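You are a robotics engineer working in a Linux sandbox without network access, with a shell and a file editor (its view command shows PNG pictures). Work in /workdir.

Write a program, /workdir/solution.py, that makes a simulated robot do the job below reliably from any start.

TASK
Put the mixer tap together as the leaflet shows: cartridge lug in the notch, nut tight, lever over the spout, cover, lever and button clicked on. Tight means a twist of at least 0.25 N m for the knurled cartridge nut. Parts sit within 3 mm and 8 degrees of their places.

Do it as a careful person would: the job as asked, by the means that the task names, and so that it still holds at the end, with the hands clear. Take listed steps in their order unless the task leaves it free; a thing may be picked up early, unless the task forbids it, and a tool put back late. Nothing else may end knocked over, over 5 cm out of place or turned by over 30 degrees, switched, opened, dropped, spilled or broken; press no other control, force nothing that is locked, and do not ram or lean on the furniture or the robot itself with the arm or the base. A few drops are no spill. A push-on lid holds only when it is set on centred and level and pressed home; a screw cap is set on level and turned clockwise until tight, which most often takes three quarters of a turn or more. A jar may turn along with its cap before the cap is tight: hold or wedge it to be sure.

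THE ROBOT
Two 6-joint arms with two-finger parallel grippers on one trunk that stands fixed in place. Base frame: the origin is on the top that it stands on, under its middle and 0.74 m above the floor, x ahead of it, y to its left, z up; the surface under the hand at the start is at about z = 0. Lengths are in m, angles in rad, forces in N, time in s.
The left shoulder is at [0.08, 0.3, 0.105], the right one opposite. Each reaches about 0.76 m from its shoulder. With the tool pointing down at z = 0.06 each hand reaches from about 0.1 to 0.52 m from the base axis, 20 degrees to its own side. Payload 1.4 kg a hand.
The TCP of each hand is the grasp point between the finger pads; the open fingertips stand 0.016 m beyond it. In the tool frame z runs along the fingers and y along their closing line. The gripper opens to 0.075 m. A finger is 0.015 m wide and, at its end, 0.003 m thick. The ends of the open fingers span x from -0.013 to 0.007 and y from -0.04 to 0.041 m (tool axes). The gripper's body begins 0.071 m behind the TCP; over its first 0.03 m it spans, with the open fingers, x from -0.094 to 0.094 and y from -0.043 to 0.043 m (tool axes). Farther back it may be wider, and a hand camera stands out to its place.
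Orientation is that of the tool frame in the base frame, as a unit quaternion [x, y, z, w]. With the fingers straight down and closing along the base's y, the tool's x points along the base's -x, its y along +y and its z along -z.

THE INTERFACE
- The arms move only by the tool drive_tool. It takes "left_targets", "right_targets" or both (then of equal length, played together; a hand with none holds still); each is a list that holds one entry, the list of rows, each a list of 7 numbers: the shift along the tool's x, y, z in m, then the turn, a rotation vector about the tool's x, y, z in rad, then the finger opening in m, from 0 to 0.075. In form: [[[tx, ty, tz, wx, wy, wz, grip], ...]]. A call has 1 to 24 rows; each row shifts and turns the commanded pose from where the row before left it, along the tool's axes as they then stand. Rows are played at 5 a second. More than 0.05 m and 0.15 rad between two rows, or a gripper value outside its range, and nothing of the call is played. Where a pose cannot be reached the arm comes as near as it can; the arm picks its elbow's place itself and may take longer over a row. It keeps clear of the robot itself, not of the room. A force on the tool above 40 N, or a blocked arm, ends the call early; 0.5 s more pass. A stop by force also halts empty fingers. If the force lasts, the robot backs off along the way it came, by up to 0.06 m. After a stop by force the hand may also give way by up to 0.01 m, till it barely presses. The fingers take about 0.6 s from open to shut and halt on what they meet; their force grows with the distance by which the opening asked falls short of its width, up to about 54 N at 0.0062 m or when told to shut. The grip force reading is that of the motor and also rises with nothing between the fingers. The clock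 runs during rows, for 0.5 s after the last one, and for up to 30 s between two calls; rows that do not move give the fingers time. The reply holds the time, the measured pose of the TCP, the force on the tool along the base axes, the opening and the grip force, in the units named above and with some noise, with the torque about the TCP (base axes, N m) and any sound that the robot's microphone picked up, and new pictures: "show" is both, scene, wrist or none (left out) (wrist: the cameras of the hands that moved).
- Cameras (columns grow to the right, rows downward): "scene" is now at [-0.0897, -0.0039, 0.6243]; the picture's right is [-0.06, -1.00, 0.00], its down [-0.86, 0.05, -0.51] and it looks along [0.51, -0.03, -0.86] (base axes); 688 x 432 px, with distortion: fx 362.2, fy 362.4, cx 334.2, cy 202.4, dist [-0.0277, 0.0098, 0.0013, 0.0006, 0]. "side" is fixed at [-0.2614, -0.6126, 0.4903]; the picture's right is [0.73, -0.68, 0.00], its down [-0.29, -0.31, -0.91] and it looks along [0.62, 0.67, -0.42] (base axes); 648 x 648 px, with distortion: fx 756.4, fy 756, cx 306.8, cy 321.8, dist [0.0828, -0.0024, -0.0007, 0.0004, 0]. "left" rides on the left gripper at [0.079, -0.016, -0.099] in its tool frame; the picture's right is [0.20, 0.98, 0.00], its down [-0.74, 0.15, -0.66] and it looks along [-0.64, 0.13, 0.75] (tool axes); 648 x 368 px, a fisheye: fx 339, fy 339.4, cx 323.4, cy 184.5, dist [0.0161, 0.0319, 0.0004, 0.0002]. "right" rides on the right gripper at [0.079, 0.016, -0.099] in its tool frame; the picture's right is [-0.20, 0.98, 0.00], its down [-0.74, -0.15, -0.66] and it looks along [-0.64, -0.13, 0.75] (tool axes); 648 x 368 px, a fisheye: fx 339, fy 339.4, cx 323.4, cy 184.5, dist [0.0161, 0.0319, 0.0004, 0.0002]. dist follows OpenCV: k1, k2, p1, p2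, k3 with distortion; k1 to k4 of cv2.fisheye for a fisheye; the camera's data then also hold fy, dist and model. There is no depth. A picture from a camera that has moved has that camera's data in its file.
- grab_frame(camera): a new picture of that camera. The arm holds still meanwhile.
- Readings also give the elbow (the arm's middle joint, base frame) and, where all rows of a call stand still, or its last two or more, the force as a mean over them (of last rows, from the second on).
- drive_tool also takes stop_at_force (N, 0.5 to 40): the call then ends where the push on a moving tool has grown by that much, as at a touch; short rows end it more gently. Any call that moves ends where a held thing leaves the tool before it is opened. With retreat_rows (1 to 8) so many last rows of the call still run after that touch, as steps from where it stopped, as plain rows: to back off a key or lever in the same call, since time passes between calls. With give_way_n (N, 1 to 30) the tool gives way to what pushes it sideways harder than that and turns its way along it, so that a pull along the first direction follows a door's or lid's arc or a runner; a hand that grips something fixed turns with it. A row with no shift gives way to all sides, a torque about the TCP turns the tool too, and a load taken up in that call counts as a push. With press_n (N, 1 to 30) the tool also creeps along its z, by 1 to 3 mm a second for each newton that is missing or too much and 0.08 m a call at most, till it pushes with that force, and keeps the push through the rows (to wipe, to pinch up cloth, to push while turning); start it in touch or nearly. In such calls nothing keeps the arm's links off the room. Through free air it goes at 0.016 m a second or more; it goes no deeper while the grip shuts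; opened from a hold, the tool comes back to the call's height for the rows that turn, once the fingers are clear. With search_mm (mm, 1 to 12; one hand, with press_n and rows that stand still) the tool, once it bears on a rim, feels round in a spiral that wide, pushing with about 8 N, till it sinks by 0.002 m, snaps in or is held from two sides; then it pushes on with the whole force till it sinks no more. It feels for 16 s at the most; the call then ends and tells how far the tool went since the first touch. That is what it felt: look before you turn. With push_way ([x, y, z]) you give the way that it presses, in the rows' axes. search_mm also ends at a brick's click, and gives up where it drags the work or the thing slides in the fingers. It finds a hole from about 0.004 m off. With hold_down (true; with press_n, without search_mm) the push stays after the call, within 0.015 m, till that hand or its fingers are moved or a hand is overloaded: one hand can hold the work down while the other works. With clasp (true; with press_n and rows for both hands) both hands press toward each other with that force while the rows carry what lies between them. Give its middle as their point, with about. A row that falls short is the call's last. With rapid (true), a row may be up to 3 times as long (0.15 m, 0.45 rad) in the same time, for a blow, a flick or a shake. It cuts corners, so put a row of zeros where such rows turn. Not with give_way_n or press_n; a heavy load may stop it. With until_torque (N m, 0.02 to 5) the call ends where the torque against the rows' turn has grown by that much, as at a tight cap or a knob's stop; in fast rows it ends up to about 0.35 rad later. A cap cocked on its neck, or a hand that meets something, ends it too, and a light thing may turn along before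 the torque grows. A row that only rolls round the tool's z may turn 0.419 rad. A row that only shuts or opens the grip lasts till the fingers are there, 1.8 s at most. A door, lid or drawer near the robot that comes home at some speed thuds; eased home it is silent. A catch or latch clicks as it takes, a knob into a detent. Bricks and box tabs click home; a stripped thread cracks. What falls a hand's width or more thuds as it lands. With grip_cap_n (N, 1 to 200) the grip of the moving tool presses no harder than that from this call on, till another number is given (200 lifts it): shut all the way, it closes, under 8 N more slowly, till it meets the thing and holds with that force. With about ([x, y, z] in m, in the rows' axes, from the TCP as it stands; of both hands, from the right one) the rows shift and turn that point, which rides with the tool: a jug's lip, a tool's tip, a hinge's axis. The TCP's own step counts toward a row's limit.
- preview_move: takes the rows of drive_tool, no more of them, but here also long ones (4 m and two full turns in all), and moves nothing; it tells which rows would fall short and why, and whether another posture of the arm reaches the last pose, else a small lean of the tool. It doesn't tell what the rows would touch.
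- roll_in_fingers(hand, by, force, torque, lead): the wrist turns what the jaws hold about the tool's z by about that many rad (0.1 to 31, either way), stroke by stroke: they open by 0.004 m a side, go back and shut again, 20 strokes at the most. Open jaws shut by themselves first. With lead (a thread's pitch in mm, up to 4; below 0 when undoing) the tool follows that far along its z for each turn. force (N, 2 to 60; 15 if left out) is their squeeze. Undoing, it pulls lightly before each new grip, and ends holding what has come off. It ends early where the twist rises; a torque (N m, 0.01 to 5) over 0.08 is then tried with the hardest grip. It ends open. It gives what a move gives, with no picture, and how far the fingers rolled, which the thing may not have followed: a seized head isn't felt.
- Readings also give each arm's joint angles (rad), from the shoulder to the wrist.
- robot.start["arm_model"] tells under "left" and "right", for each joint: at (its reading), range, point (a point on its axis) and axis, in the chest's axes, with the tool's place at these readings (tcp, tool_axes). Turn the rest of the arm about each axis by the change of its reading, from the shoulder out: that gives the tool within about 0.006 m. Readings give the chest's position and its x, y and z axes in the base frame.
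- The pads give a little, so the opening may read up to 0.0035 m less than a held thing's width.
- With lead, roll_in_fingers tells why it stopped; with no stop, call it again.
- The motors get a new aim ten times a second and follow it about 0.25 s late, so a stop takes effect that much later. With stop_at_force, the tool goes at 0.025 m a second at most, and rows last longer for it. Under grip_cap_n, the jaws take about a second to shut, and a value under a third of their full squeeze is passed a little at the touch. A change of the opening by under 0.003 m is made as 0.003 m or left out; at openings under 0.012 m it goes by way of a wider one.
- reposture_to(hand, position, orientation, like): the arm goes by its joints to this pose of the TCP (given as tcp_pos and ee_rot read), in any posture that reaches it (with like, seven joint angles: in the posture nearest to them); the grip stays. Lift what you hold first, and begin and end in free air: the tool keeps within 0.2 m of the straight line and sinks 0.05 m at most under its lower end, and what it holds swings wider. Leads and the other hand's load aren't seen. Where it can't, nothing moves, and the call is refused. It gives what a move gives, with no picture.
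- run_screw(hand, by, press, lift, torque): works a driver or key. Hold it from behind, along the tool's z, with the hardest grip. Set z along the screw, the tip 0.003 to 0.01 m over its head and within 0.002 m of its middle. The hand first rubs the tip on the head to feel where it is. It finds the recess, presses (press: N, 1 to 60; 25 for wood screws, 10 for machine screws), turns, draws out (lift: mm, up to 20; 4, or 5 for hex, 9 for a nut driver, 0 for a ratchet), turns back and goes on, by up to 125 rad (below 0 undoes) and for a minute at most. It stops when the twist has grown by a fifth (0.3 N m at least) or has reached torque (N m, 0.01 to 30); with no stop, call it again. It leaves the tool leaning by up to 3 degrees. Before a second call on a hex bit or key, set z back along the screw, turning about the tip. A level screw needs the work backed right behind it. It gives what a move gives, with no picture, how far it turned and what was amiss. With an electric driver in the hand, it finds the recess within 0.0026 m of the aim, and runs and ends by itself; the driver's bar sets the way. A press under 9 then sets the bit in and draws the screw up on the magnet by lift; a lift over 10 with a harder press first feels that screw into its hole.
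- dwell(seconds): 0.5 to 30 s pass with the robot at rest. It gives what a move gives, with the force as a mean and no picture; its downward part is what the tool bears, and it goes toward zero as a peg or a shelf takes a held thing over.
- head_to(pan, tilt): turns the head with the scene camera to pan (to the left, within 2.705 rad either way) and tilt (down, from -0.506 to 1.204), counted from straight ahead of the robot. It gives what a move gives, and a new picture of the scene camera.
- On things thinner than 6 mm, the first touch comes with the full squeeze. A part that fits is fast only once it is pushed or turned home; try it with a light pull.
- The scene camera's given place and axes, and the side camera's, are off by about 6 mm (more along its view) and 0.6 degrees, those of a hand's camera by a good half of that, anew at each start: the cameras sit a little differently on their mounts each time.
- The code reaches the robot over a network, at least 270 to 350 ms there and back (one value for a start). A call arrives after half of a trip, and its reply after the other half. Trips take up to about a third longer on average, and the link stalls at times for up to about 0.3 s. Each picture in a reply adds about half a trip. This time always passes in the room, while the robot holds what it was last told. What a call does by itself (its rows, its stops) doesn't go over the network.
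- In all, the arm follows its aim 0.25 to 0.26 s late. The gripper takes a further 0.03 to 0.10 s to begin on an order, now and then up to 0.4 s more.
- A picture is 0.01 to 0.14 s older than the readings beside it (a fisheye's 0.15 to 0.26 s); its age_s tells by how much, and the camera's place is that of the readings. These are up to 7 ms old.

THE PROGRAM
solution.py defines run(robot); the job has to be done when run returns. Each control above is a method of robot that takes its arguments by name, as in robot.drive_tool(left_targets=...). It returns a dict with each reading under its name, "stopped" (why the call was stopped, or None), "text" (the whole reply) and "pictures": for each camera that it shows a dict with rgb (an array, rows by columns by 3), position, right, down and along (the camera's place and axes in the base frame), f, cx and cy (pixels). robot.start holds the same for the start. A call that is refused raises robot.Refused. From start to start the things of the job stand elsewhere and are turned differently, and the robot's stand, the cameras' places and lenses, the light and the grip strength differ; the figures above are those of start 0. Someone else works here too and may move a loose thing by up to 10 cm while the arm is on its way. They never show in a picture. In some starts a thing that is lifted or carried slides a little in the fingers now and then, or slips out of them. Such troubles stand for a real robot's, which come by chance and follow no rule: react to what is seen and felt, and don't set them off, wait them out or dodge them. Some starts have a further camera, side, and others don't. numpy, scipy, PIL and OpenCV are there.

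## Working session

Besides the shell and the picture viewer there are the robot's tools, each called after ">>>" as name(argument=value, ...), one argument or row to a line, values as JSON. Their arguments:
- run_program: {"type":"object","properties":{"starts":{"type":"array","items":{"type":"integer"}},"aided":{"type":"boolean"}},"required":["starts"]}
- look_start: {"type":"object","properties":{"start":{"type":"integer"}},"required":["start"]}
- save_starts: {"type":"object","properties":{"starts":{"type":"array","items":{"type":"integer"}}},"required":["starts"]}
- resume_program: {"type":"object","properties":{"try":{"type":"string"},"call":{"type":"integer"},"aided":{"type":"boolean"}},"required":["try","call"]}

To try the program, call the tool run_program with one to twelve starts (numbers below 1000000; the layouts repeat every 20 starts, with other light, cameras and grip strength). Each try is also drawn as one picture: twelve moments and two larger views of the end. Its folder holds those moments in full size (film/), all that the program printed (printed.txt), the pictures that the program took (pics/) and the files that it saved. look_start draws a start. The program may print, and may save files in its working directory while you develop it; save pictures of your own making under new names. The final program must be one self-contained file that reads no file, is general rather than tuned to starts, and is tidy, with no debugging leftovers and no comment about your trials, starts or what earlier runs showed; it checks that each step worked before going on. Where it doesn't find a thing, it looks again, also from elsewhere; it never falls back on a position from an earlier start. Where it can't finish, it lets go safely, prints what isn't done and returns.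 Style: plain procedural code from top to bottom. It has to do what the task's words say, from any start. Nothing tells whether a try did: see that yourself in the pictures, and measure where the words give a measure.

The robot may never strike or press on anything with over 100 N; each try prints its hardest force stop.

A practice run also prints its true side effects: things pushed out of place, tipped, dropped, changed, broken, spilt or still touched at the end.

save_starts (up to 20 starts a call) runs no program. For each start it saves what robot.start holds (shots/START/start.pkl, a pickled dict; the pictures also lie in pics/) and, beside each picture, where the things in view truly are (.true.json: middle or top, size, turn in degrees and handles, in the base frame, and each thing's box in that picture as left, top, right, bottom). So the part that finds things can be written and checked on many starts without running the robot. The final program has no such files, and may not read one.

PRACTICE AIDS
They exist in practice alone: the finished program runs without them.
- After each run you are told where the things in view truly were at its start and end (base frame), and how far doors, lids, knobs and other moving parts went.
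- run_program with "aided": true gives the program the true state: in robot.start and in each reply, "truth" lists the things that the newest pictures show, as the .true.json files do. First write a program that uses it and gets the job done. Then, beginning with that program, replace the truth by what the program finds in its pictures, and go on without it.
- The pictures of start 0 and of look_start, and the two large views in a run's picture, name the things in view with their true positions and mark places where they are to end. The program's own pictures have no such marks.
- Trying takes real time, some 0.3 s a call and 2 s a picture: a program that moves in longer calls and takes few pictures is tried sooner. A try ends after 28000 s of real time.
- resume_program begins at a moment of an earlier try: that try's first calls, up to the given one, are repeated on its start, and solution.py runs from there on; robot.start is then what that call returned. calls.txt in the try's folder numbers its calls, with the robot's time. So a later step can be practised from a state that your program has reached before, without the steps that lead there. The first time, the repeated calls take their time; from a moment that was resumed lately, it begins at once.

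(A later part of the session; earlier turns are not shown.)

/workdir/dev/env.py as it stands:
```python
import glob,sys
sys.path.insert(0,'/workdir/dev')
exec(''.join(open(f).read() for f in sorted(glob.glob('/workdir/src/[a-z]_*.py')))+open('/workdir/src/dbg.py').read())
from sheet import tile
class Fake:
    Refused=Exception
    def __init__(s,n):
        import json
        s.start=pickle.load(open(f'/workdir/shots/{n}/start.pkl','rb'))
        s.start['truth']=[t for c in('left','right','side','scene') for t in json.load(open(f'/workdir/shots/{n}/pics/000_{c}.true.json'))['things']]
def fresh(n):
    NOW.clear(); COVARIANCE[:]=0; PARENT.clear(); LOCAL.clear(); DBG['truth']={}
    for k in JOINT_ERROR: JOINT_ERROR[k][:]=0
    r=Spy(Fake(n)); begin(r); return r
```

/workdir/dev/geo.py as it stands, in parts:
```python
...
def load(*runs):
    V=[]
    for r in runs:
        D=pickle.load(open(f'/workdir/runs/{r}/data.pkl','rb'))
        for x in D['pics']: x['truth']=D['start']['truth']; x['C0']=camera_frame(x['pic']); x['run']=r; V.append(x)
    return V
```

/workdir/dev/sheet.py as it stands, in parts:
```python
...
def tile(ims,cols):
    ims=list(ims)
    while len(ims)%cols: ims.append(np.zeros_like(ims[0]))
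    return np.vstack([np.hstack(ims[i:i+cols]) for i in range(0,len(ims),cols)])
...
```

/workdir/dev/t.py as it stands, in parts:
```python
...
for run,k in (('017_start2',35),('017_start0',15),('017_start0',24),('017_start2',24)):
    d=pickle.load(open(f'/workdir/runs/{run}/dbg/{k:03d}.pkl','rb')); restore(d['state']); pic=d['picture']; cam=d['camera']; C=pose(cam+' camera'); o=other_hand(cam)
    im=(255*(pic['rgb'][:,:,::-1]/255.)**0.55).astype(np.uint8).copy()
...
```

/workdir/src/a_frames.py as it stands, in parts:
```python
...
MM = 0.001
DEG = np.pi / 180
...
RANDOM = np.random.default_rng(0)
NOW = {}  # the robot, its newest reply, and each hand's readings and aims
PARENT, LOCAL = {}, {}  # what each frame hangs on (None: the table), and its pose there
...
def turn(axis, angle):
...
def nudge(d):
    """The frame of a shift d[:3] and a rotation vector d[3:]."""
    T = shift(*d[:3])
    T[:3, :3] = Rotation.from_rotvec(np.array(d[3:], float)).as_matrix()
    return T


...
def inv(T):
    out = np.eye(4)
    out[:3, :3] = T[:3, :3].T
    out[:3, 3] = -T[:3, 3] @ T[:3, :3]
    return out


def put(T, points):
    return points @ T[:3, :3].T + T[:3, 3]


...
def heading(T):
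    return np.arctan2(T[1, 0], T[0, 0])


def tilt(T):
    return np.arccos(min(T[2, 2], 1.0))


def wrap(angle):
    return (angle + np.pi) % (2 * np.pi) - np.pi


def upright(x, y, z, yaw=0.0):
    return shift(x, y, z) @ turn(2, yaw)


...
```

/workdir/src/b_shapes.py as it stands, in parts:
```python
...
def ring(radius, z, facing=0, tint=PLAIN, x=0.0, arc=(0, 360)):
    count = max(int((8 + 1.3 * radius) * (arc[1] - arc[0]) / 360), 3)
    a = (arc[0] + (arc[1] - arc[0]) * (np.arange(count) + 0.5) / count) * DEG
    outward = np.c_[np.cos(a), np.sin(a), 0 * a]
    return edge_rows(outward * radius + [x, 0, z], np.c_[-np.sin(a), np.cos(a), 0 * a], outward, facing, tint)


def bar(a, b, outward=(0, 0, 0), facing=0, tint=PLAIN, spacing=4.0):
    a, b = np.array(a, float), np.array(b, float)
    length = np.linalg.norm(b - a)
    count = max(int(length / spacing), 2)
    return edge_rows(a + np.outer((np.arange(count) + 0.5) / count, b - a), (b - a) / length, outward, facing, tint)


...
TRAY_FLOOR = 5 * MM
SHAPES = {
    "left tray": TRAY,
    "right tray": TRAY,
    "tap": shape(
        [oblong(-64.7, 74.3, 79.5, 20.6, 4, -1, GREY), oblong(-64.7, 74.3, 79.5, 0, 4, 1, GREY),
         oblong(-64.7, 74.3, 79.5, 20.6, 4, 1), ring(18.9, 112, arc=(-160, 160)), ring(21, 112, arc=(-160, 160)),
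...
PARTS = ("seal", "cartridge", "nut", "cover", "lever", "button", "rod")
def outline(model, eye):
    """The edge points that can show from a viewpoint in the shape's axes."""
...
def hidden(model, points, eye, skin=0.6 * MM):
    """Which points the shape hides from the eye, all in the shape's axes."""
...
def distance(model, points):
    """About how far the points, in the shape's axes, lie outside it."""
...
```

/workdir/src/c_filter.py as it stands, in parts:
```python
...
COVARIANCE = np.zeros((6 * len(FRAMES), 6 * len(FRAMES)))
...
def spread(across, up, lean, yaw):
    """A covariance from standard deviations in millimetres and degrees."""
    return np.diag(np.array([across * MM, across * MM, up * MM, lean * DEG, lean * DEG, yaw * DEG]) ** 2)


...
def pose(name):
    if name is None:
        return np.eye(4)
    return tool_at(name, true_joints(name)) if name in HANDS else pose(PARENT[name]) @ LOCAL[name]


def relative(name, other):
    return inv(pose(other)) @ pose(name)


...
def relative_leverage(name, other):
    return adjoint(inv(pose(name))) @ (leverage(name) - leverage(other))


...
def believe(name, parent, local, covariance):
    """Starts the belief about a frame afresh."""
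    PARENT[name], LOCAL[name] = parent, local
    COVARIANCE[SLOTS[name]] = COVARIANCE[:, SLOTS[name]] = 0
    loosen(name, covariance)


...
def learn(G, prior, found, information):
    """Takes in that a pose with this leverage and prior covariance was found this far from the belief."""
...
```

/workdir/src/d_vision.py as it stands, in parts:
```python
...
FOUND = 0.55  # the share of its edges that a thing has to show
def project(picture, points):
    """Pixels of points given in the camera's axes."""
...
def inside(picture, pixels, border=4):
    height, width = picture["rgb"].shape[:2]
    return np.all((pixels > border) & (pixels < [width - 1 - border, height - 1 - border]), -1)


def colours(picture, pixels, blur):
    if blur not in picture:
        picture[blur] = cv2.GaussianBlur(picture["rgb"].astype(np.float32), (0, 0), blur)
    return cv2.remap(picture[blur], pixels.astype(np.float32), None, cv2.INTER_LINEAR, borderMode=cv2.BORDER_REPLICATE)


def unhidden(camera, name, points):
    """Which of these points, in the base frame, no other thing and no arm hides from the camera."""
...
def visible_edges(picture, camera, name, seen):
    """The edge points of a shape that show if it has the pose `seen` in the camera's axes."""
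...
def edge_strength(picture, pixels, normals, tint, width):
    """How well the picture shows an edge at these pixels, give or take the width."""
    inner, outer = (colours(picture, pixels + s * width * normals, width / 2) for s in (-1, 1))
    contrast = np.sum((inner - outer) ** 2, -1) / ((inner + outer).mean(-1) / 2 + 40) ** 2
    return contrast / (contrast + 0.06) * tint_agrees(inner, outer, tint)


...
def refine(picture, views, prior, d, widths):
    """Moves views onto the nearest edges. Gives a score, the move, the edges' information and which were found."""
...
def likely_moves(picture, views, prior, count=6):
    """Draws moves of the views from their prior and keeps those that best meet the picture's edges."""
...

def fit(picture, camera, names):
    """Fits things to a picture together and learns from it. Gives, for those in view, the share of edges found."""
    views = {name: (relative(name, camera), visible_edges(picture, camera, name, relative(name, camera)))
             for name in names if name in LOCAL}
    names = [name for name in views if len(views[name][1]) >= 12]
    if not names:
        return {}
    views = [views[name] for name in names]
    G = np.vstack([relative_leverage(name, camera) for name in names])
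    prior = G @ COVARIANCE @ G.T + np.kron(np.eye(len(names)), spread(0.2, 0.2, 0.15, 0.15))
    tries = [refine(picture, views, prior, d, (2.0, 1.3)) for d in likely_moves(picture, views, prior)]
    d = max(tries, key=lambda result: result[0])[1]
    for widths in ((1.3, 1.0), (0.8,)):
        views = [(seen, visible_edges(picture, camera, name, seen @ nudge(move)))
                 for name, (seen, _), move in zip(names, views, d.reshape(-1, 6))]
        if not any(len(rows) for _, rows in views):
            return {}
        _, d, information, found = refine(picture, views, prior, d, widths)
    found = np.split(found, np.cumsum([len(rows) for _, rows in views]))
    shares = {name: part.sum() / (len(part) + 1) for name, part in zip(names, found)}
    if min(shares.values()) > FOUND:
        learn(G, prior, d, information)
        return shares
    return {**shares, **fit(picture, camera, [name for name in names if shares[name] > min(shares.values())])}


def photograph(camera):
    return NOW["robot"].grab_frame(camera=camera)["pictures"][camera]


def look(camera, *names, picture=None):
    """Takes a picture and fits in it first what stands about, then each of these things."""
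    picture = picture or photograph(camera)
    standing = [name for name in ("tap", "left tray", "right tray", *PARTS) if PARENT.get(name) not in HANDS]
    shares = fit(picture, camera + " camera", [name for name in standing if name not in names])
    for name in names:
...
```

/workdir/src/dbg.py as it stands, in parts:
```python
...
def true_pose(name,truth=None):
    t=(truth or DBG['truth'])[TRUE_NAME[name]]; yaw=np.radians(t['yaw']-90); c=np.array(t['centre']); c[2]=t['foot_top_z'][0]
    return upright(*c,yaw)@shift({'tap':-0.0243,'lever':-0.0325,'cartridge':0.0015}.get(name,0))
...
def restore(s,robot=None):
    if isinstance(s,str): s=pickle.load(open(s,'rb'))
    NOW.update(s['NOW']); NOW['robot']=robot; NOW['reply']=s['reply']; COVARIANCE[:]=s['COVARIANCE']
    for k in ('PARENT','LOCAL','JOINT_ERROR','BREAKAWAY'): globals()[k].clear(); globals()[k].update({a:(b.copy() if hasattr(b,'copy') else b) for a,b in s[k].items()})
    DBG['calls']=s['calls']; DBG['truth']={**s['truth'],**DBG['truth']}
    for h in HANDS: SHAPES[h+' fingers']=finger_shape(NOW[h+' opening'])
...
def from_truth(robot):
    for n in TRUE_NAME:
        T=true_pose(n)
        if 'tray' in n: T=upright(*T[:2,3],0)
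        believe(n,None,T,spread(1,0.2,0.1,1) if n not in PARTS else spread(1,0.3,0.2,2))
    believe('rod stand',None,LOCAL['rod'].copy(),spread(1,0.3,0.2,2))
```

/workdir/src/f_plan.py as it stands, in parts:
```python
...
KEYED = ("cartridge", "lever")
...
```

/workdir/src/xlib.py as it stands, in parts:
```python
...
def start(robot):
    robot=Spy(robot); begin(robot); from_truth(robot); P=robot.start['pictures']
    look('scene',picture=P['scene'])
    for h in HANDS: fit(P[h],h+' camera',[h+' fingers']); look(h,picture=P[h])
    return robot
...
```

```bash
cd /workdir; cat dev/sheet.py; python3 - <<'E'
import cv2,sys
sys.path.insert(0,'dev')
from sheet import tile
ims=[cv2.imread(f'shots/{n}/pics/000_scene.png') for n in (1,4,7,12,16,19)]
cv2.imwrite('pics/m.png',tile(ims,2))
E
ls shots/1/pics; python3 -c "
import json;d=json.load(open('/workdir/shots/1/pics/000_scene.true.json'));print(json.dumps(d)[:2500])"
```

```text
import cv2,numpy as np,pickle,sys
def proj(p,X):
    X=np.atleast_2d(X)-p['position']; c=np.c_[X@p['right'],X@p['down'],X@p['along']]
    k=p['dist']; r=np.hypot(c[:,0],c[:,1])
    if p['model']=='fisheye':
        t=np.arctan2(r,c[:,2]); s=t*(1+k[0]*t**2+k[1]*t**4+k[2]*t**6+k[3]*t**8)/r
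    else:
        r2=(r/c[:,2])**2; s=(1+k[0]*r2+k[1]*r2**2)/c[:,2]
    return np.c_[p['cx']+p['f']*s*c[:,0],p['cy']+p['fy']*s*c[:,1]]
def tile(ims,cols):
    ims=list(ims)
    while len(ims)%cols: ims.append(np.zeros_like(ims[0]))
    return np.vstack([np.hstack(ims[i:i+cols]) for i in range(0,len(ims),cols)])
def crop(p,X,half=100,out=400,flip=True):
    u=proj(p,X)[0]; im=p['rgb'][:,:,::-1]; s=out/(2*half)*(-1 if flip else 1)
    M=np.array([[s,0,out/2-s*u[0]],[0,s,out/2-s*u[1]]])
    return cv2.warpAffine(im,M,(out,out),flags=cv2.INTER_CUBIC)
if __name__=='__main__':
    D=pickle.load(open(sys.argv[1]+'/data.pkl','rb')); T={t['name']:t for t in D['start']['truth']}
    ims=[]
    for i,x in enumerate(D['pics']):
        if len(sys.argv)>2 and not any(a in x['tag'] for a in sys.argv[2].split(',')): continue
        X=np.array(T[x['tag']]['centre'])
        if x['tag']=='tap body':
            a=np.radians(T['tap body']['yaw']-90); X=X-0.03*np.array([np.cos(a),np.sin(a),0]); X[2]=0.09
        im=crop(x['pic'],X,int(sys.argv[3]) if len(sys.argv)>3 else 100)
        cv2.putText(im,str(i),(5,20),0,0.7,(0,255,255),2); cv2.circle(im,(200,200),2,(255,0,255),-1); ims.append(im)
    cv2.imwrite('/workdir/pics/m.png',tile(ims,4))
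000_left.json
000_left.png
000_left.true.json
000_right.json
000_right.png
000_right.true.json
000_scene.json
000_scene.png
000_scene.true.json
000_side.json
000_side.png
000_side.true.json
{"time_s": 0.0, "things": [{"name": "tap body", "centre": [0.234, 0.001, 0.056], "size": [0.16, 0.179, 0.112], "yaw": -71.0, "tilt": 0, "foot_top_z": [0.0, 0.112], "box": [310, 155, 410, 240]}, {"name": "seal plate", "centre": [0.185, 0.185, 0.011], "size": [0.034, 0.034, 0.012], "yaw": -90.0, "tilt": 0, "foot_top_z": [0.005, 0.017], "box": [247, 209, 267, 228]}, {"name": "tap cartridge", "centre": [0.26, 0.253, 0.034], "size": [0.035, 0.038, 0.058], "yaw": -180.0, "tilt": 0, "foot_top_z": [0.005, 0.063], "box": [219, 163, 241, 189]}, {"name": "waste rod", "centre": [0.36, -0.305, 0.053], "size": [0.014, 0.014, 0.096], "yaw": -90.0, "tilt": 0, "foot_top_z": [0.005, 0.101], "box": [525, 138, 546, 162]}, {"name": "knurled cartridge nut", "centre": [0.35, 0.19, 0.017], "size": [0.05, 0.05, 0.024], "yaw": -90.0, "tilt": 0, "foot_top_z": [0.005, 0.029], "box": [259, 131, 286, 158]}, {"name": "dome cover", "centre": [0.345, -0.22, 0.024], "size": [0.056, 0.056, 0.037], "yaw": -90.0, "tilt": 0, "foot_top_z": [0.005, 0.042], "box": [462, 151, 497, 184]}, {"name": "tap lever", "centre": [0.217, -0.225, 0.021], "size": [0.042, 0.107, 0.031], "yaw": -90.0, "tilt": 0, "foot_top_z": [0.005, 0.036], "box": [470, 199, 498, 255]}, {"name": "lever button", "centre": [0.21, -0.305, 0.011], "size": [0.019, 0.019, 0.011], "yaw": -90.0, "tilt": 0, "foot_top_z": [0.005, 0.016], "box": [522, 233, 536, 245]}, {"name": "green lever tray", "centre": [0.27, -0.26, 0.02], "size": [0.19, 0.28, 0.04], "yaw": -90.0, "tilt": 0, "foot_top_z": [0.0, 0.04], "box": [447, 142, 559, 283]}, {"name": "green cartridge tray",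 "centre": [0.27, 0.22, 0.006], "size": [0.19, 0.28, 0.011], "yaw": -90.0, "tilt": 0, "foot_top_z": [0.0, 0.011], "box": [184, 119, 308, 252]}, {"name": "mixer tap leaflet", "centre": [0.517, -0.02, 0.133], "size": [0.42, 0.193, 0.265], "yaw": -90.0, "tilt": 0, "foot_top_z": [0.0, 0.265], "box": [279, -30, 528, 143]}]}
```

View /workdir/pics/m.png

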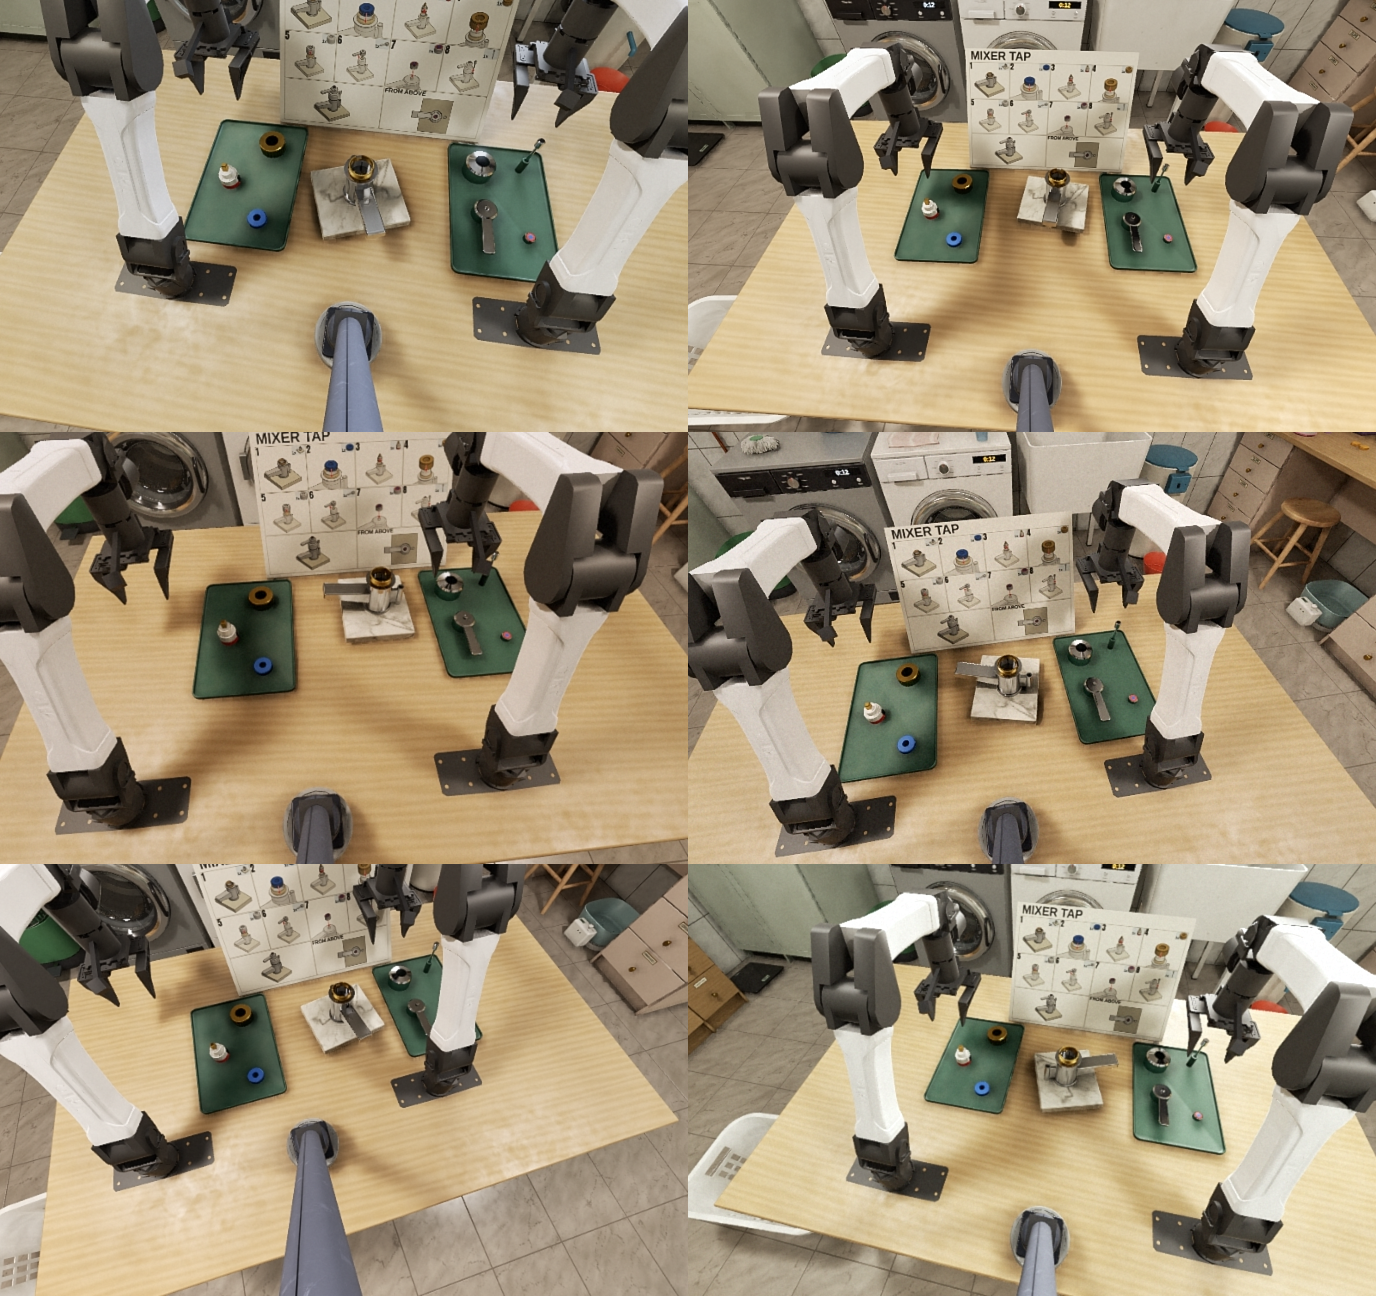

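```bash
cd /workdir
grep -n "MOVED\|  pic [0-9] " runs/018_start*/printed.txt | cut -c1-170 | head -50; python3 - <<'E'
import pickle,numpy as np
np.set_printoptions(precision=3,suppress=True,linewidth=200)
L=pickle.load(open('/workdir/runs/019_start9/log.pkl','rb'))
for l in L[-7:]:
    r=l['r']; print(l['call'],l['n'],r.get('time_s'),r.get('right_tcp_pos'),r.get('right_gripper_width'),r.get('right_grasp_force'),r.get('right_wrist_force'),r.get('stopped'))
E
tail -5 runs/019_start9/calls.txt; ls runs/019_start9
```

```text
runs/018_start0/printed.txt:1:  pic 0 c0 scene: tap 0.75|left tr 0.83|right t 0.83|seal 0.74|cartrid 0.71|nut 0.83|cover 0.79|lever 0.77|button 0.71|rod 0.61
runs/018_start0/printed.txt:2:  pic 1 c0 left: left tr 0.79
runs/018_start0/printed.txt:3:  pic 2 c0 right: right t 0.83|cover 0.73|rod 0.72
runs/018_start0/printed.txt:4:  pic 3 c3 left: tap 0.54|left tr 0.79|seal 0.78|cartrid 0.59|nut 0.81|left fi 0.74 
runs/018_start0/printed.txt:5:  pic 4 c6 left: tap 0.70|left tr 0.84|right t 0.71|seal 0.80|cover 0.73|left fi 0.80 
runs/018_start0/printed.txt:6:  pic 5 c8 left: tap 0.61|left tr 0.83|seal 0.79|cartrid 0.65|nut 0.77|left fi 0.71 
runs/018_start0/printed.txt:7:  pic 6 c11 right: right t 0.84|cover 0.77|lever 0.78|button 0.77|rod 0.74|right f 0.82 
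runs/018_start0/printed.txt:8:  pic 7 c13 right: tap 0.72|left tr 0.75|right t 0.82|right f 0.80 
runs/018_start0/printed.txt:9:  pic 8 c16 right: right t 0.82|cover 0.78|lever 0.76|button 0.78|rod 0.75|right f 0.72 
runs/018_start0/printed.txt:12:  pic 9 c22 left: tap 0.63|left tr 0.75|right t 0.80|cover 0.68|rod 0.62|seal 0.80 err [ 0.  -0.1 -0.2] yaw -0 tilt 0.0/0
runs/018_start16/printed.txt:1:  pic 0 c0 scene: tap 0.76|left tr 0.82|right t 0.84|seal 0.81|cartrid 0.70|nut 0.83|cover 0.82|lever 0.77|rod 0.76
runs/018_start16/printed.txt:2:  pic 1 c0 left: left tr 0.81
runs/018_start16/printed.txt:3:  pic 2 c0 right: right t 0.83|cover 0.77|rod 0.78
runs/018_start16/printed.txt:4:  pic 3 c4 left: tap 0.75|left tr 0.84|right t 0.79|seal 0.79|cartrid 0.66|nut 0.82|cover 0.78|rod 0.75|left fi 0.71 
runs/018_start16/printed.txt:5:  pic 4 c7 left: tap 0.73|left tr 0.79|right t 0.81|seal 0.82|cartrid 0.78|cover 0.80|lever 0.78|rod 0.80|left fi 0.84 
runs/018_start16/printed.txt:6:  pic 5 c9 left: left tr 0.82|seal 0.79|cartrid 0.76|nut 0.80|left fi 0.41 
runs/018_start16/printed.txt:7:  pic 6 c12 right: tap 0.70|right t 0.84|cover 0.62|lever 0.80|button 0.77|rod 0.73|right f 0.74 
runs/018_start16/printed.txt:8:  pic 7 c15 right: tap 0.74|left tr 0.83|right t 0.81|nut 0.79|right f 0.65 
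runs/018_start16/printed.txt:9:  pic 8 c17 right: tap 0.61|right t 0.83|cover 0.79|lever 0.62|button 0.74|rod 0.75|right f 0.70 
runs/018_start16/printed.txt:12:  pic 9 c20 right: tap 0.67|left tr 0.80|cartrid 0.75|nut 0.83|cover 0.80|rod 0.82|seal 0.72 err [ 0.3 -0.  -0.3] yaw 0 tilt 0.0/0
runs/018_start2/printed.txt:1:  pic 0 c0 scene: tap 0.77|left tr 0.85|right t 0.85|seal 0.82|cartrid 0.76|nut 0.82|cover 0.80|lever 0.80|button 0.73|rod 0.79
runs/018_start2/printed.txt:2:  pic 1 c0 left: left tr 0.82|nut 0.79
runs/018_start2/printed.txt:3:  pic 2 c0 right: right t 0.78|cover 0.78|rod 0.61
runs/018_start2/printed.txt:4:  pic 3 c3 left: left tr 0.82|seal 0.77|cartrid 0.12|nut 0.77|left fi 0.78 
runs/018_start2/printed.txt:5:  pic 4 c6 left: tap 0.70|left tr 0.82|right t 0.85|seal 0.79|cartrid 0.06|cover 0.76|lever 0.68|button 0.59|rod 0.80|left fi 0.72 
runs/018_start2/printed.txt:6:  pic 5 c8 left: tap 0.49|left tr 0.83|seal 0.82|cartrid 0.07|nut 0.81|left fi 0.75 
runs/018_start2/printed.txt:7:  pic 6 c12 right: right t 0.83|cover 0.79|lever 0.77|button 0.74|rod 0.76|right f 0.77 
runs/018_start2/printed.txt:8:  pic 7 c15 right: tap 0.73|left tr 0.84|right t 0.68|cartrid 0.13|nut 0.83|lever 0.43|right f 0.66 
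runs/018_start2/printed.txt:9:  pic 8 c17 right: right t 0.83|cover 0.79|lever 0.77|button 0.75|rod 0.74|right f 0.66 
runs/018_start2/printed.txt:11:MOVED cartridge
runs/018_start2/printed.txt:13:  pic 9 c22 left: tap 0.64|left tr 0.76|right t 0.82|cartrid 0.74|cover 0.70|rod 0.67|seal 0.82 err [ 0.1 -0.4 -0.1] yaw -0 tilt 0.0/0
runs/018_start9/printed.txt:1:  pic 0 c0 scene: tap 0.79|left tr 0.85|right t 0.84|seal 0.77|cartrid 0.75|nut 0.82|cover 0.80|lever 0.79|button 0.79|rod 0.73
runs/018_start9/printed.txt:2:  pic 1 c0 left: left tr 0.83|nut 0.78
runs/018_start9/printed.txt:3:  pic 2 c0 right: right t 0.83|cover 0.72|rod 0.75
runs/018_start9/printed.txt:4:  pic 3 c4 left: left tr 0.82|seal 0.81|cartrid 0.70|nut 0.82|left fi 0.76 
runs/018_start9/printed.txt:5:  pic 4 c7 left: tap 0.74|left tr 0.84|right t 0.73|seal 0.82|cover 0.76|lever 0.67|rod 0.75|left fi 0.80 
runs/018_start9/printed.txt:6:  pic 5 c9 left: tap 0.52|left tr 0.74|seal 0.81|cartrid 0.78|nut 0.77|left fi 0.74 
runs/018_start9/printed.txt:7:  pic 6 c12 right: tap 0.73|right t 0.82|cover 0.75|lever 0.78|button 0.75|rod 0.76|right f 0.72 
runs/018_start9/printed.txt:8:  pic 7 c15 right: tap 0.72|left tr 0.81|right t 0.81|seal 0.81|cartrid 0.77|nut 0.82|cover 0.78|lever 0.70|button 0.76|rod 0.81|right f 0.7
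runs/018_start9/printed.txt:9:  pic 8 c17 right: tap 0.56|right t 0.81|cover 0.79|lever 0.76|button 0.78|rod 0.72|right f 0.76 
runs/018_start9/printed.txt:12:  pic 9 c20 right: left tr 0.83|cartrid 0.76|nut 0.79|seal 0.68 err [ 0.2 -0.  -0.3] yaw -0 tilt 0.1/0
372 grab_frame None None None None None None
373 drive_tool 666.2 [0.3588, -0.3038, 0.106] 0.0398 0.0 [-0.7, 1.6, -0.3] None
374 drive_tool 667.4 [0.3574, -0.3044, 0.1059] 0.0398 0.1 [0.0, 0.7, 0.2] None
375 drive_tool 668.8 [0.3575, -0.3044, 0.1059] 0.0398 0.1 [0.4, -0.4, -0.5] None
376 drive_tool 670.1 [0.3573, -0.3049, 0.1061] 0.0398 0.1 [0.3, -0.5, 0.2] None
377 drive_tool 672.8 [0.3575, -0.3046, 0.1061] 0.0129 23.7 [0.5, 0.6, 0.3] None
378 drive_tool 674.8 [0.3554, -0.304, 0.1476] 0.0 42.1 [-2.0, -0.4, -2.1] stopped in row 5 (right hand): the held thing left the tool; the commanded pose is now the measured one
374 667.4 s drive_tool
375 668.8 s drive_tool
376 670.1 s drive_tool
377 672.8 s drive_tool
378 674.8 s drive_tool
calls.txt
cp_button.pkl
cp_button_over.pkl
cp_cartridge.pkl
cp_cartridge_over.pkl
cp_cover.pkl
cp_cover_over.pkl
cp_last.pkl
cp_lever.pkl
cp_lever_over.pkl
cp_nut.pkl
cp_nut_over.pkl
cp_seal.pkl
cp_seal_over.pkl
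dbg
film
film.png
log.pkl
pics
printed.txt
solution.py
```

```bash
cd /workdir; cp -r src src_v019; python3 - <<'E'
import re
s=open('src/d_vision.py').read()
old=s[s.index('def fit(picture, camera, names):'):]
new='''def match(picture, camera, names):
    """Fits things to a picture together. Gives how well each of their edge points was found, and what that teaches."""
    views = {name: (relative(name, camera), visible_edges(picture, camera, name, relative(name, camera)))
             for name in names if name in LOCAL}
    names = [name for name in views if len(views[name][1]) >= 12]
    if not names:
        return {}, None
    views = [views[name] for name in names]
    G = np.vstack([relative_leverage(name, camera) for name in names])
    prior = G @ COVARIANCE @ G.T + np.kron(np.eye(len(names)), spread(0.2, 0.2, 0.15, 0.15))
    tries = [refine(picture, views, prior, d, (2.0, 1.3)) for d in likely_moves(picture, views, prior)]
    d = max(tries, key=lambda result: result[0])[1]
    for widths in ((1.3, 1.0), (0.8,)):
        views = [(seen, visible_edges(picture, camera, name, seen @ nudge(move)))
                 for name, (seen, _), move in zip(names, views, d.reshape(-1, 6))]
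        if not any(len(rows) for _, rows in views):
            return {}, None
        _, d, information, found = refine(picture, views, prior, d, widths)
    return dict(zip(names, np.split(found, np.cumsum([len(rows) for _, rows in views])))), (G, prior, d, information)


def share(found):
    return np.sum(found) / (len(found) + 1)


def fit(picture, camera, names):
    """Learns from those of the things that show where they are believed to be. Gives the edge points found of each."""
    found, lesson = match(picture, camera, names)
    worst = min(found, key=lambda name: share(found[name]), default=None)
    if worst and share(found[worst]) < FOUND:
        return {**found, **fit(picture, camera, [name for name in found if name != worst])}
    if lesson:
        learn(*lesson)
    return found


# ---------------------------------------------------------------- searching

def floor_at(places):
    """The height of the table, tray or slab under each of these places."""
    height = np.zeros(len(places))
    for name, top in (("left tray", TRAY_FLOOR), ("right tray", TRAY_FLOOR), ("tap", 20.6 * MM)):
        if name in LOCAL:
            planes, local = SHAPES[name]["blocks"][0], put(inv(pose(name)), np.c_[places[:, :2], 0 * height + 0.002])
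            height[(local @ planes[:, :2 + 1].T + planes[:, 3]).max(1) < 0] = top
    return height


def place_scores(picture, camera, name, rest, places, count, width):
    """How well so many edge points meet the picture, for a thing that stands at each of the places (x, y, z, yaw)."""
    toward, into = pose(camera)[:3, 3] - places[:, :3], inv(pose(camera))
    sides = np.round(wrap(np.arctan2(toward[:, 1], toward[:, 0]) - places[:, 3]) / 0.35)
    far, high = np.median(np.hypot(toward[:, 0], toward[:, 1])), np.median(toward[:, 2])
    scores = np.zeros(len(places))
    for side in np.unique(sides):
        eye = put(inv(rest) @ turn(2, side * 0.35), np.array([far, 0, high]))
        rows = outline(SHAPES[name], eye)
        rows = rows[~hidden(SHAPES[name], rows[:, :3], eye)]
        rows = rows[np.linspace(0, len(rows) - 1, min(count, len(rows))).astype(int)]
        for batch in np.array_split(np.flatnonzero(sides == side), np.sum(sides == side) // 4000 + 1):
            frames = Rotation.from_euler("z", places[batch, 3:]).as_matrix().transpose(0, 2, 1)
            pixels, along, out = (project(picture, put(into, put(rest, rows[:, :3] + step) @ frames + places[batch, None, :3]))
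                                  for step in (0, MM * rows[:, 3:6], MM * rows[:, 6:9]))
            normals = (along - pixels)[..., ::-1] * [1, -1]
            normals *= np.where(np.sum(normals * (out - pixels), 2, keepdims=True) < 0, -1, 1)
            normals /= np.linalg.norm(normals, axis=2, keepdims=True) + 1e-9
            scores[batch] = np.mean(edge_strength(picture, pixels, normals, rows[:, 10:], width) * inside(picture, pixels), 1)
    return scores


def candidates(picture, camera, name, rest, low, high):
    """The poses between two corners on the table at which a thing, resting in this way, best meets the picture."""
    large = name not in PARTS
    pitch, turns = (12 if large else 4) * MM, large or name == "lever" or tilt(rest) % np.pi > 0.1
    places = np.stack(np.meshgrid(*(np.arange(a, b, pitch) for a, b in zip(low, high)), 0, 0), -1).reshape(-1, 4)
    places[:, 2] = 0 if large else floor_at(places)
    free = inside(picture, project(picture, put(inv(pose(camera)), places[:, :3])))
    for other in ("tap", *PARTS):
        if other in LOCAL and not large:
            free &= distance(SHAPES[other], put(inv(pose(other)), places[:, :3] + [0, 0, 0.008])) > 0.004
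    places = places[free & (large | unhidden(camera, name, places[:, :3] + [0, 0, 0.01]))]
    if not len(places):
        return []
    toward = pose(camera)[:2, 3] - places[:, :2]
    places[:, 3] = np.arctan2(toward[:, 1], toward[:, 0])
    if turns:
        places = np.vstack([places + [0, 0, 0, yaw] for yaw in np.arange(18) * 0.35])
    size = picture["f"] * pitch / np.median(np.linalg.norm(places[:, :3] - pose(camera)[:3, 3], axis=1))
    scale = np.array([pitch, pitch, 0, 0.35 if turns or name in KEYED else 0])
    for step, count, keep in ((1, 24, 150), (0.5, 60, 30), (0.25, 150, 5)):
        if step < 1:
            places = np.repeat(places, 30, 0) + RANDOM.normal(0, step * scale, (30 * len(places), 4))
        scores = place_scores(picture, camera, name, rest, places, count, float(np.clip(np.round(size * step * 0.7), 2, 7)))
        kept = []
        for i in np.argsort(-scores)[:3000]:
            apart = np.hypot(np.linalg.norm(places[kept, :2] - places[i, :2], axis=1) / pitch, wrap(places[kept, 3] - places[i, 3]) / 0.35)
            if len(kept) < keep and np.all(apart > 0.6 / step):
                kept.append(i)
        places = places[kept]
    return [upright(*place) @ rest for place in places]
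'''
s=s.replace(old,new+'''

def photograph(camera):
    return NOW["robot"].grab_frame(camera=camera)["pictures"][camera]


def look(camera, *names, picture=None):
    pass
''')
open('src/d_vision.py','w').write(s)
E
cat > dev/det1.py <<'E'
exec(open("/workdir/dev/env.py").read())
for n in map(int,sys.argv[1].split(',')):
    r=fresh(n); P=r.start['pictures']['scene']; line=f'{n}: '
    for name in ('left tray','right tray','tap','cover','nut','lever','cartridge','seal','rod','button'):
        t=time.time()
        low,high={'left tray':((0.15,0.05),(0.5,0.4)),'right tray':((0.15,-0.45),(0.5,-0.1)),'tap':((0.1,-0.3),(0.5,0.25))}.get(name,((0.1,-0.5),(0.52,0.4)))
        res=[]
        for T in candidates(P,'scene camera',name,np.eye(4),low,high):
            believe(name,None,T,spread(4,0.3,0.2,4)); found,lesson=match(P,'scene camera',[name]); del LOCAL[name]
            f=found.get(name,[]); res.append((share(f),len(f),T))
        TT=true_pose(name); res.sort(key=lambda x:-x[0])
        def e(T): return f"{np.linalg.norm((T-TT)[:2,3])/MM:.0f}"+(f"/{wrap(heading(T)-heading(TT))/DEG:.0f}" if name in('tap','lever') else '')
        line+=f"\n   {name} {time.time()-t:.1f}s "+' '.join(f'{s:.2f}({k}) {e(T)} |' for s,k,T in res)
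        believe(name,None,res[0][2],spread(4,0.3,0.2,4) if name in PARTS else spread(15,0.3,0.2,4)); fit(P,'scene camera',[name])
    print(line)
E
python3 dev/det1.py 0,4,7,16
```

```text
0: 
   left tray 0.6s 0.83(91) 11 | 0.83(91) 14 | 0.82(91) 40 | 0.82(91) 46 | 0.80(92) 33 |
   right tray 0.5s 0.83(82) 7 | 0.83(82) 7 | 0.83(82) 39 | 0.82(83) 31 | 0.81(83) 32 |
   tap 0.8s 0.75(313) 3/1 | 0.74(314) 35/-1 | 0.53(306) 10/-88 | 0.49(342) 8/73 | 0.49(335) 6/-179 |
   cover 0.8s 0.79(143) 12 | 0.79(143) 9 | 0.79(143) 17 | 0.56(143) 409 | 0.55(143) 405 |
   nut 0.6s 0.83(76) 13 | 0.83(76) 7 | 0.82(76) 3 | 0.82(76) 10 | 0.82(76) 17 |
   lever 2.8s 0.77(142) 7/1 | 0.57(134) 147/111 | 0.54(103) 151/60 | 0.53(148) 484/-145 | 0.51(115) 406/-148 |
   cartridge 0.7s 0.72(117) 14 | 0.72(117) 8 | 0.54(101) 116 | 0.51(120) 105 | 0.50(122) 105 |
   seal 0.6s 0.76(49) 11 | 0.66(24) 95 | 0.55(22) 464 | 0.55(27) 166 | 0.52(24) 472 |
   rod 0.6s 0.63(78) 6 | 0.54(78) 494 | 0.52(74) 311 | 0.00(0) 621 | 0.00(0) 150 |
   button 0.7s 0.75(7) 203 | 0.75(8) 547 | 0.69(65) 7 | 0.59(37) 235 | 0.52(58) 153 |
4: 
   left tray 0.6s 0.85(95) 13 | 0.85(95) 11 | 0.85(95) 42 | 0.85(95) 48 | 0.85(95) 37 |
   right tray 0.6s 0.85(93) 16 | 0.85(93) 13 | 0.85(93) 38 | 0.85(93) 50 | 0.84(93) 39 |
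   tap 0.9s 0.80(274) 14/0 | 0.80(274) 22/-5 | 0.62(315) 11/176 | 0.56(297) 12/61 | 0.56(308) 10/-75 |
   cover 0.7s 0.80(139) 11 | 0.80(139) 11 | 0.59(141) 404 | 0.59(141) 401 | 0.58(141) 398 |
   nut 0.6s 0.81(76) 23 | 0.81(76) 14 | 0.81(76) 12 | 0.81(76) 12 | 0.54(64) 401 |
   lever 2.9s 0.83(142) 7/-17 | 0.74(57) 189/-178 | 0.72(56) 199/-175 | 0.54(106) 135/41 | 0.52(106) 145/28 |
   cartridge 0.7s 0.78(115) 23 | 0.78(115) 15 | 0.78(117) 22 | 0.72(58) 599 | 0.59(106) 112 |
   seal 0.6s 0.83(49) 18 | 0.72(25) 562 | 0.65(22) 484 | 0.58(49) 274 | 0.58(28) 475 |
   rod 0.6s 0.82(18) 53 | 0.82(17) 63 | 0.68(34) 279 | 0.00(0) 602 | 0.00(0) 606 |
   button 0.7s 0.75(65) 4 | 0.69(44) 213 | 0.69(65) 158 | 0.63(65) 149 | 0.00(0) 193 |
7: 
   left tray 0.6s 0.83(96) 28 | 0.83(96) 50 | 0.83(96) 7 | 0.83(96) 10 | 0.82(96) 45 |
   right tray 0.5s 0.85(59) 14 | 0.85(59) 15 | 0.85(59) 44 | 0.84(60) 26 | 0.84(60) 19 |
   tap 0.8s 0.76(304) 5/-1 | 0.54(290) 6/165 | 0.53(274) 6/77 | 0.50(330) 8/-92 | 0.41(166) 162/-93 |
   cover 0.7s 0.79(139) 9 | 0.79(139) 8 | 0.79(139) 16 | 0.57(141) 411 | 0.56(141) 411 |
   nut 0.6s 0.76(76) 23 | 0.76(76) 8 | 0.76(76) 4 | 0.76(76) 12 | 0.75(76) 15 |
   lever 2.8s 0.71(19) 223/-92 | 0.58(46) 238/51 | 0.57(143) 485/19 | 0.57(47) 138/179 | 0.54(103) 148/144 |
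   cartridge 0.7s 0.78(117) 27 | 0.78(116) 15 | 0.77(116) 21 | 0.76(118) 12 | 0.50(119) 98 |
   seal 0.6s 0.81(49) 20 | 0.76(13) 342 | 0.65(15) 459 | 0.64(20) 473 | 0.56(21) 474 |
   rod 0.7s 0.67(76) 445 | 0.65(76) 442 | 0.58(76) 457 | 0.57(76) 469 | 0.56(76) 475 |
   button 0.7s 0.76(7) 201 | 0.75(25) 218 | 0.67(49) 6 | 0.63(59) 153 | 0.62(50) 163 |
16: 
   left tray 0.6s 0.84(96) 40 | 0.84(96) 42 | 0.83(96) 36 | 0.82(96) 5 | 0.82(96) 4 |
   right tray 0.5s 0.85(50) 12 | 0.85(52) 42 | 0.84(50) 12 | 0.67(50) 76 | 0.67(50) 74 |
   tap 0.8s 0.76(284) 9/-0 | 0.61(332) 7/180 | 0.54(293) 7/-69 | 0.53(328) 8/102 | 0.52(296) 22/39 |
   cover 0.7s 0.82(139) 26 | 0.82(141) 9 | 0.82(140) 15 | 0.65(143) 406 | 0.65(143) 407 |
   nut 0.7s 0.82(76) 32 | 0.82(76) 13 | 0.82(76) 22 | 0.82(76) 13 | 0.82(76) 15 |
   lever 3.1s 0.56(139) 407/-36 | 0.55(148) 479/-146 | 0.54(106) 168/61 | 0.52(107) 167/24 | 0.52(109) 164/70 |
   cartridge 0.8s 0.71(117) 18 | 0.70(118) 25 | 0.70(118) 28 | 0.57(102) 133 | 0.56(101) 123 |
   seal 0.6s 0.69(23) 180 | 0.54(28) 489 | 0.54(21) 480 | 0.51(23) 473 | 0.47(15) 464 |
   rod 0.6s 0.69(78) 424 | 0.62(76) 438 | 0.00(0) 730 | 0.00(0) 182 | 0.00(0) 722 |
   button 0.7s 0.76(7) 213 | 0.75(7) 214 | 0.73(6) 209 | 0.69(65) 181 | 0.61(65) 171 |
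```

```bash
cd /workdir; cat > dev/det2.py <<'E'
exec(open("/workdir/dev/env.py").read())
ims=[]
def cr(P,camera,name,size=0.055):
    T=relative(name,camera); mid=put(T,np.array([0.02*(name=='lever'),0,{'rod':0.05,'cartridge':0.028}.get(name,0.012)]))
    u=project(P,mid); s=90/(P['f']*size/np.linalg.norm(mid))*(1 if 'scene' in camera else -1)
    M=np.array([[s,0,90-s*u[0]],[0,s,90-s*u[1]]]); return cv2.warpAffine(P['rgb'][:,:,::-1],M,(180,180),flags=cv2.INTER_CUBIC)
for n in (0,4,13):
    r=fresh(n); P=r.start['pictures']['scene']; from_truth(r); fit(P,'scene camera',['tap','left tray','right tray',*PARTS])
    ims+=[cr(P,'scene camera',name) for name in PARTS]
for run in ('019_start0','019_start2','019_start9','019_start16'):
    for k,names in ((3,PARTS[:3]),(6,PARTS[3:])):
        D=pickle.load(open(f'runs/{run}/dbg/{k:03d}.pkl','rb')); restore(D['state']); P=D['picture']; c=D['camera']+' camera'
        fit(P,c,['left tray','right tray',*PARTS]); ims+=[cr(P,c,name) for name in names]
cv2.imwrite('pics/m.png',tile(ims,7))
E
python3 dev/det2.py
```

```text
(no output)
```

View /workdir/pics/m.png

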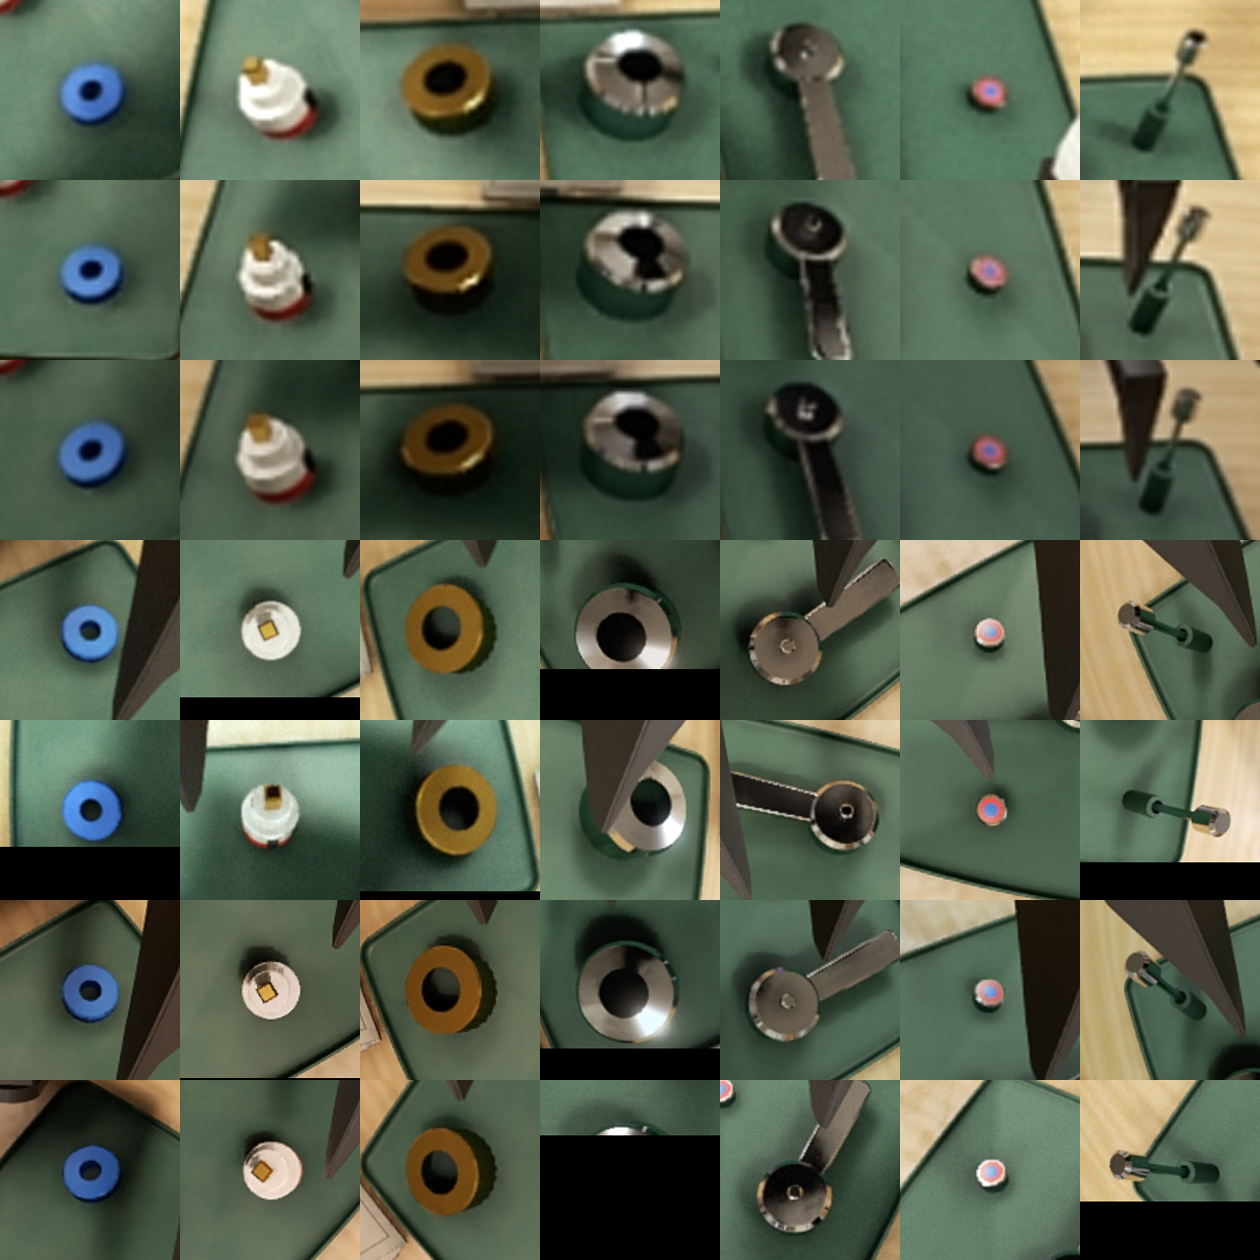

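```bash
cd /workdir; cat > dev/det3.py <<'E'
exec(open("/workdir/dev/env.py").read())
SP={'seal':ring(11.5,12),'cartridge':np.vstack([ring(9,41.1),ring(15,26.7)]),'nut':ring(19,24),'cover':ring(20,35),'lever':np.vstack([ring(11,24.7),bar((25,0,21),(80,0,21))]),'button':ring(6,11),'rod':ring(3,94),'tap':ring(55,20.6),'left tray':ring(80,5),'right tray':ring(80,5)}
S={k:[] for k in [*SP,'table']}
def take(P,c):
    for name,rows in SP.items():
        if PARENT[name] is not None: continue
        X=put(pose(name),rows[:,:3]); u=project(P,put(inv(pose(c)),X)); ok=inside(P,u)&unhidden(c,name,X)
        if ok.mean()<0.7: continue
        col=np.log(colours(P,u[ok][None],0.7)[0]+12); S[name].append(np.median(np.c_[col[:,0]-col[:,1],col[:,2]-col[:,1],col.mean(1)],0))
    if 'scene' in c:
        u=project(P,put(inv(pose(c)),np.array([[0.1,0.1,0],[0.1,-0.1,0],[0.08,0.15,0]]))); col=np.log(colours(P,u[None],0.7)[0]+12); S['table'].append(np.median(np.c_[col[:,0]-col[:,1],col[:,2]-col[:,1],col.mean(1)],0))
for n in range(20):
    r=fresh(n); P=r.start['pictures']['scene']; from_truth(r); fit(P,'scene camera',['tap','left tray','right tray',*PARTS]); take(P,'scene camera')
for run in sorted(glob.glob('runs/01[689]*')):
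    for f in sorted(glob.glob(run+'/dbg/*.pkl'))[1:12]:
        D=pickle.load(open(f,'rb'))
        try: restore(D['state'])
        except Exception as e: continue
        P=D['picture']; c=D['camera']+' camera'
        if 'left shoulder' not in LOCAL or 'left yield' not in NOW: continue
        fit(P,c,['tap','left tray','right tray',*[p for p in PARTS if PARENT[p] is None]]); take(P,c)
for k,v in S.items():
    v=np.array(v); print(k,len(v),'R/G',np.percentile(v[:,0],[0,5,50,95,100]),'B/G',np.percentile(v[:,1],[0,5,50,95,100]),'L',np.exp(np.percentile(v[:,2],[0,5,50,95,100])).round())
E
time python3 dev/det3.py 2>&1 | tail -15
```

```text
seal 62 R/G [-0.53 -0.51 -0.35 -0.1  -0.02] B/G [-0.18  0.13  0.35  0.52  0.55] L [ 32.  48. 143. 208. 214.]
cartridge 45 R/G [-0.35 -0.18  0.03  0.15  0.16] B/G [-0.2  -0.19 -0.08 -0.05 -0.01] L [ 94. 100. 208. 241. 253.]
nut 47 R/G [0.07 0.24 0.31 0.42 0.44] B/G [-1.01 -1.   -0.87 -0.64 -0.53] L [ 50.  62.  76. 120. 208.]
cover 54 R/G [-0.02 -0.    0.08  0.17  0.19] B/G [-0.25 -0.21 -0.13 -0.07 -0.06] L [ 88.  92. 119. 160. 177.]
lever 40 R/G [-0.06  0.    0.09  0.14  0.16] B/G [-0.2  -0.18 -0.12 -0.    0.02] L [ 25.  34.  81. 257. 266.]
button 37 R/G [0.11 0.19 0.38 0.75 0.9 ] B/G [-0.12 -0.1   0.01  0.09  0.1 ] L [101. 112. 146. 199. 207.]
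rod 54 R/G [-0.03  0.01  0.1   0.2   0.22] B/G [-0.37 -0.29 -0.16 -0.08  0.02] L [ 55.  67.  90. 155. 234.]
tap 50 R/G [-0.03 -0.02  0.07  0.16  0.2 ] B/G [-0.32 -0.27 -0.14 -0.09 -0.08] L [ 98. 102. 160. 201. 208.]
left tray 28 R/G [-0.33 -0.26 -0.19 -0.11 -0.07] B/G [-0.25 -0.24 -0.18 -0.16 -0.15] L [ 67.  69. 101. 128. 141.]
right tray 19 R/G [-0.32 -0.3  -0.26 -0.17 -0.17] B/G [-0.26 -0.25 -0.19 -0.14 -0.14] L [ 78.  82.  99. 115. 152.]
table 20 R/G [0.08 0.09 0.15 0.21 0.22] B/G [-0.35 -0.34 -0.31 -0.23 -0.22] L [140. 146. 175. 195. 210.]
real	0m22.329s
user	0m40.257s
sys	0m0.638s
```

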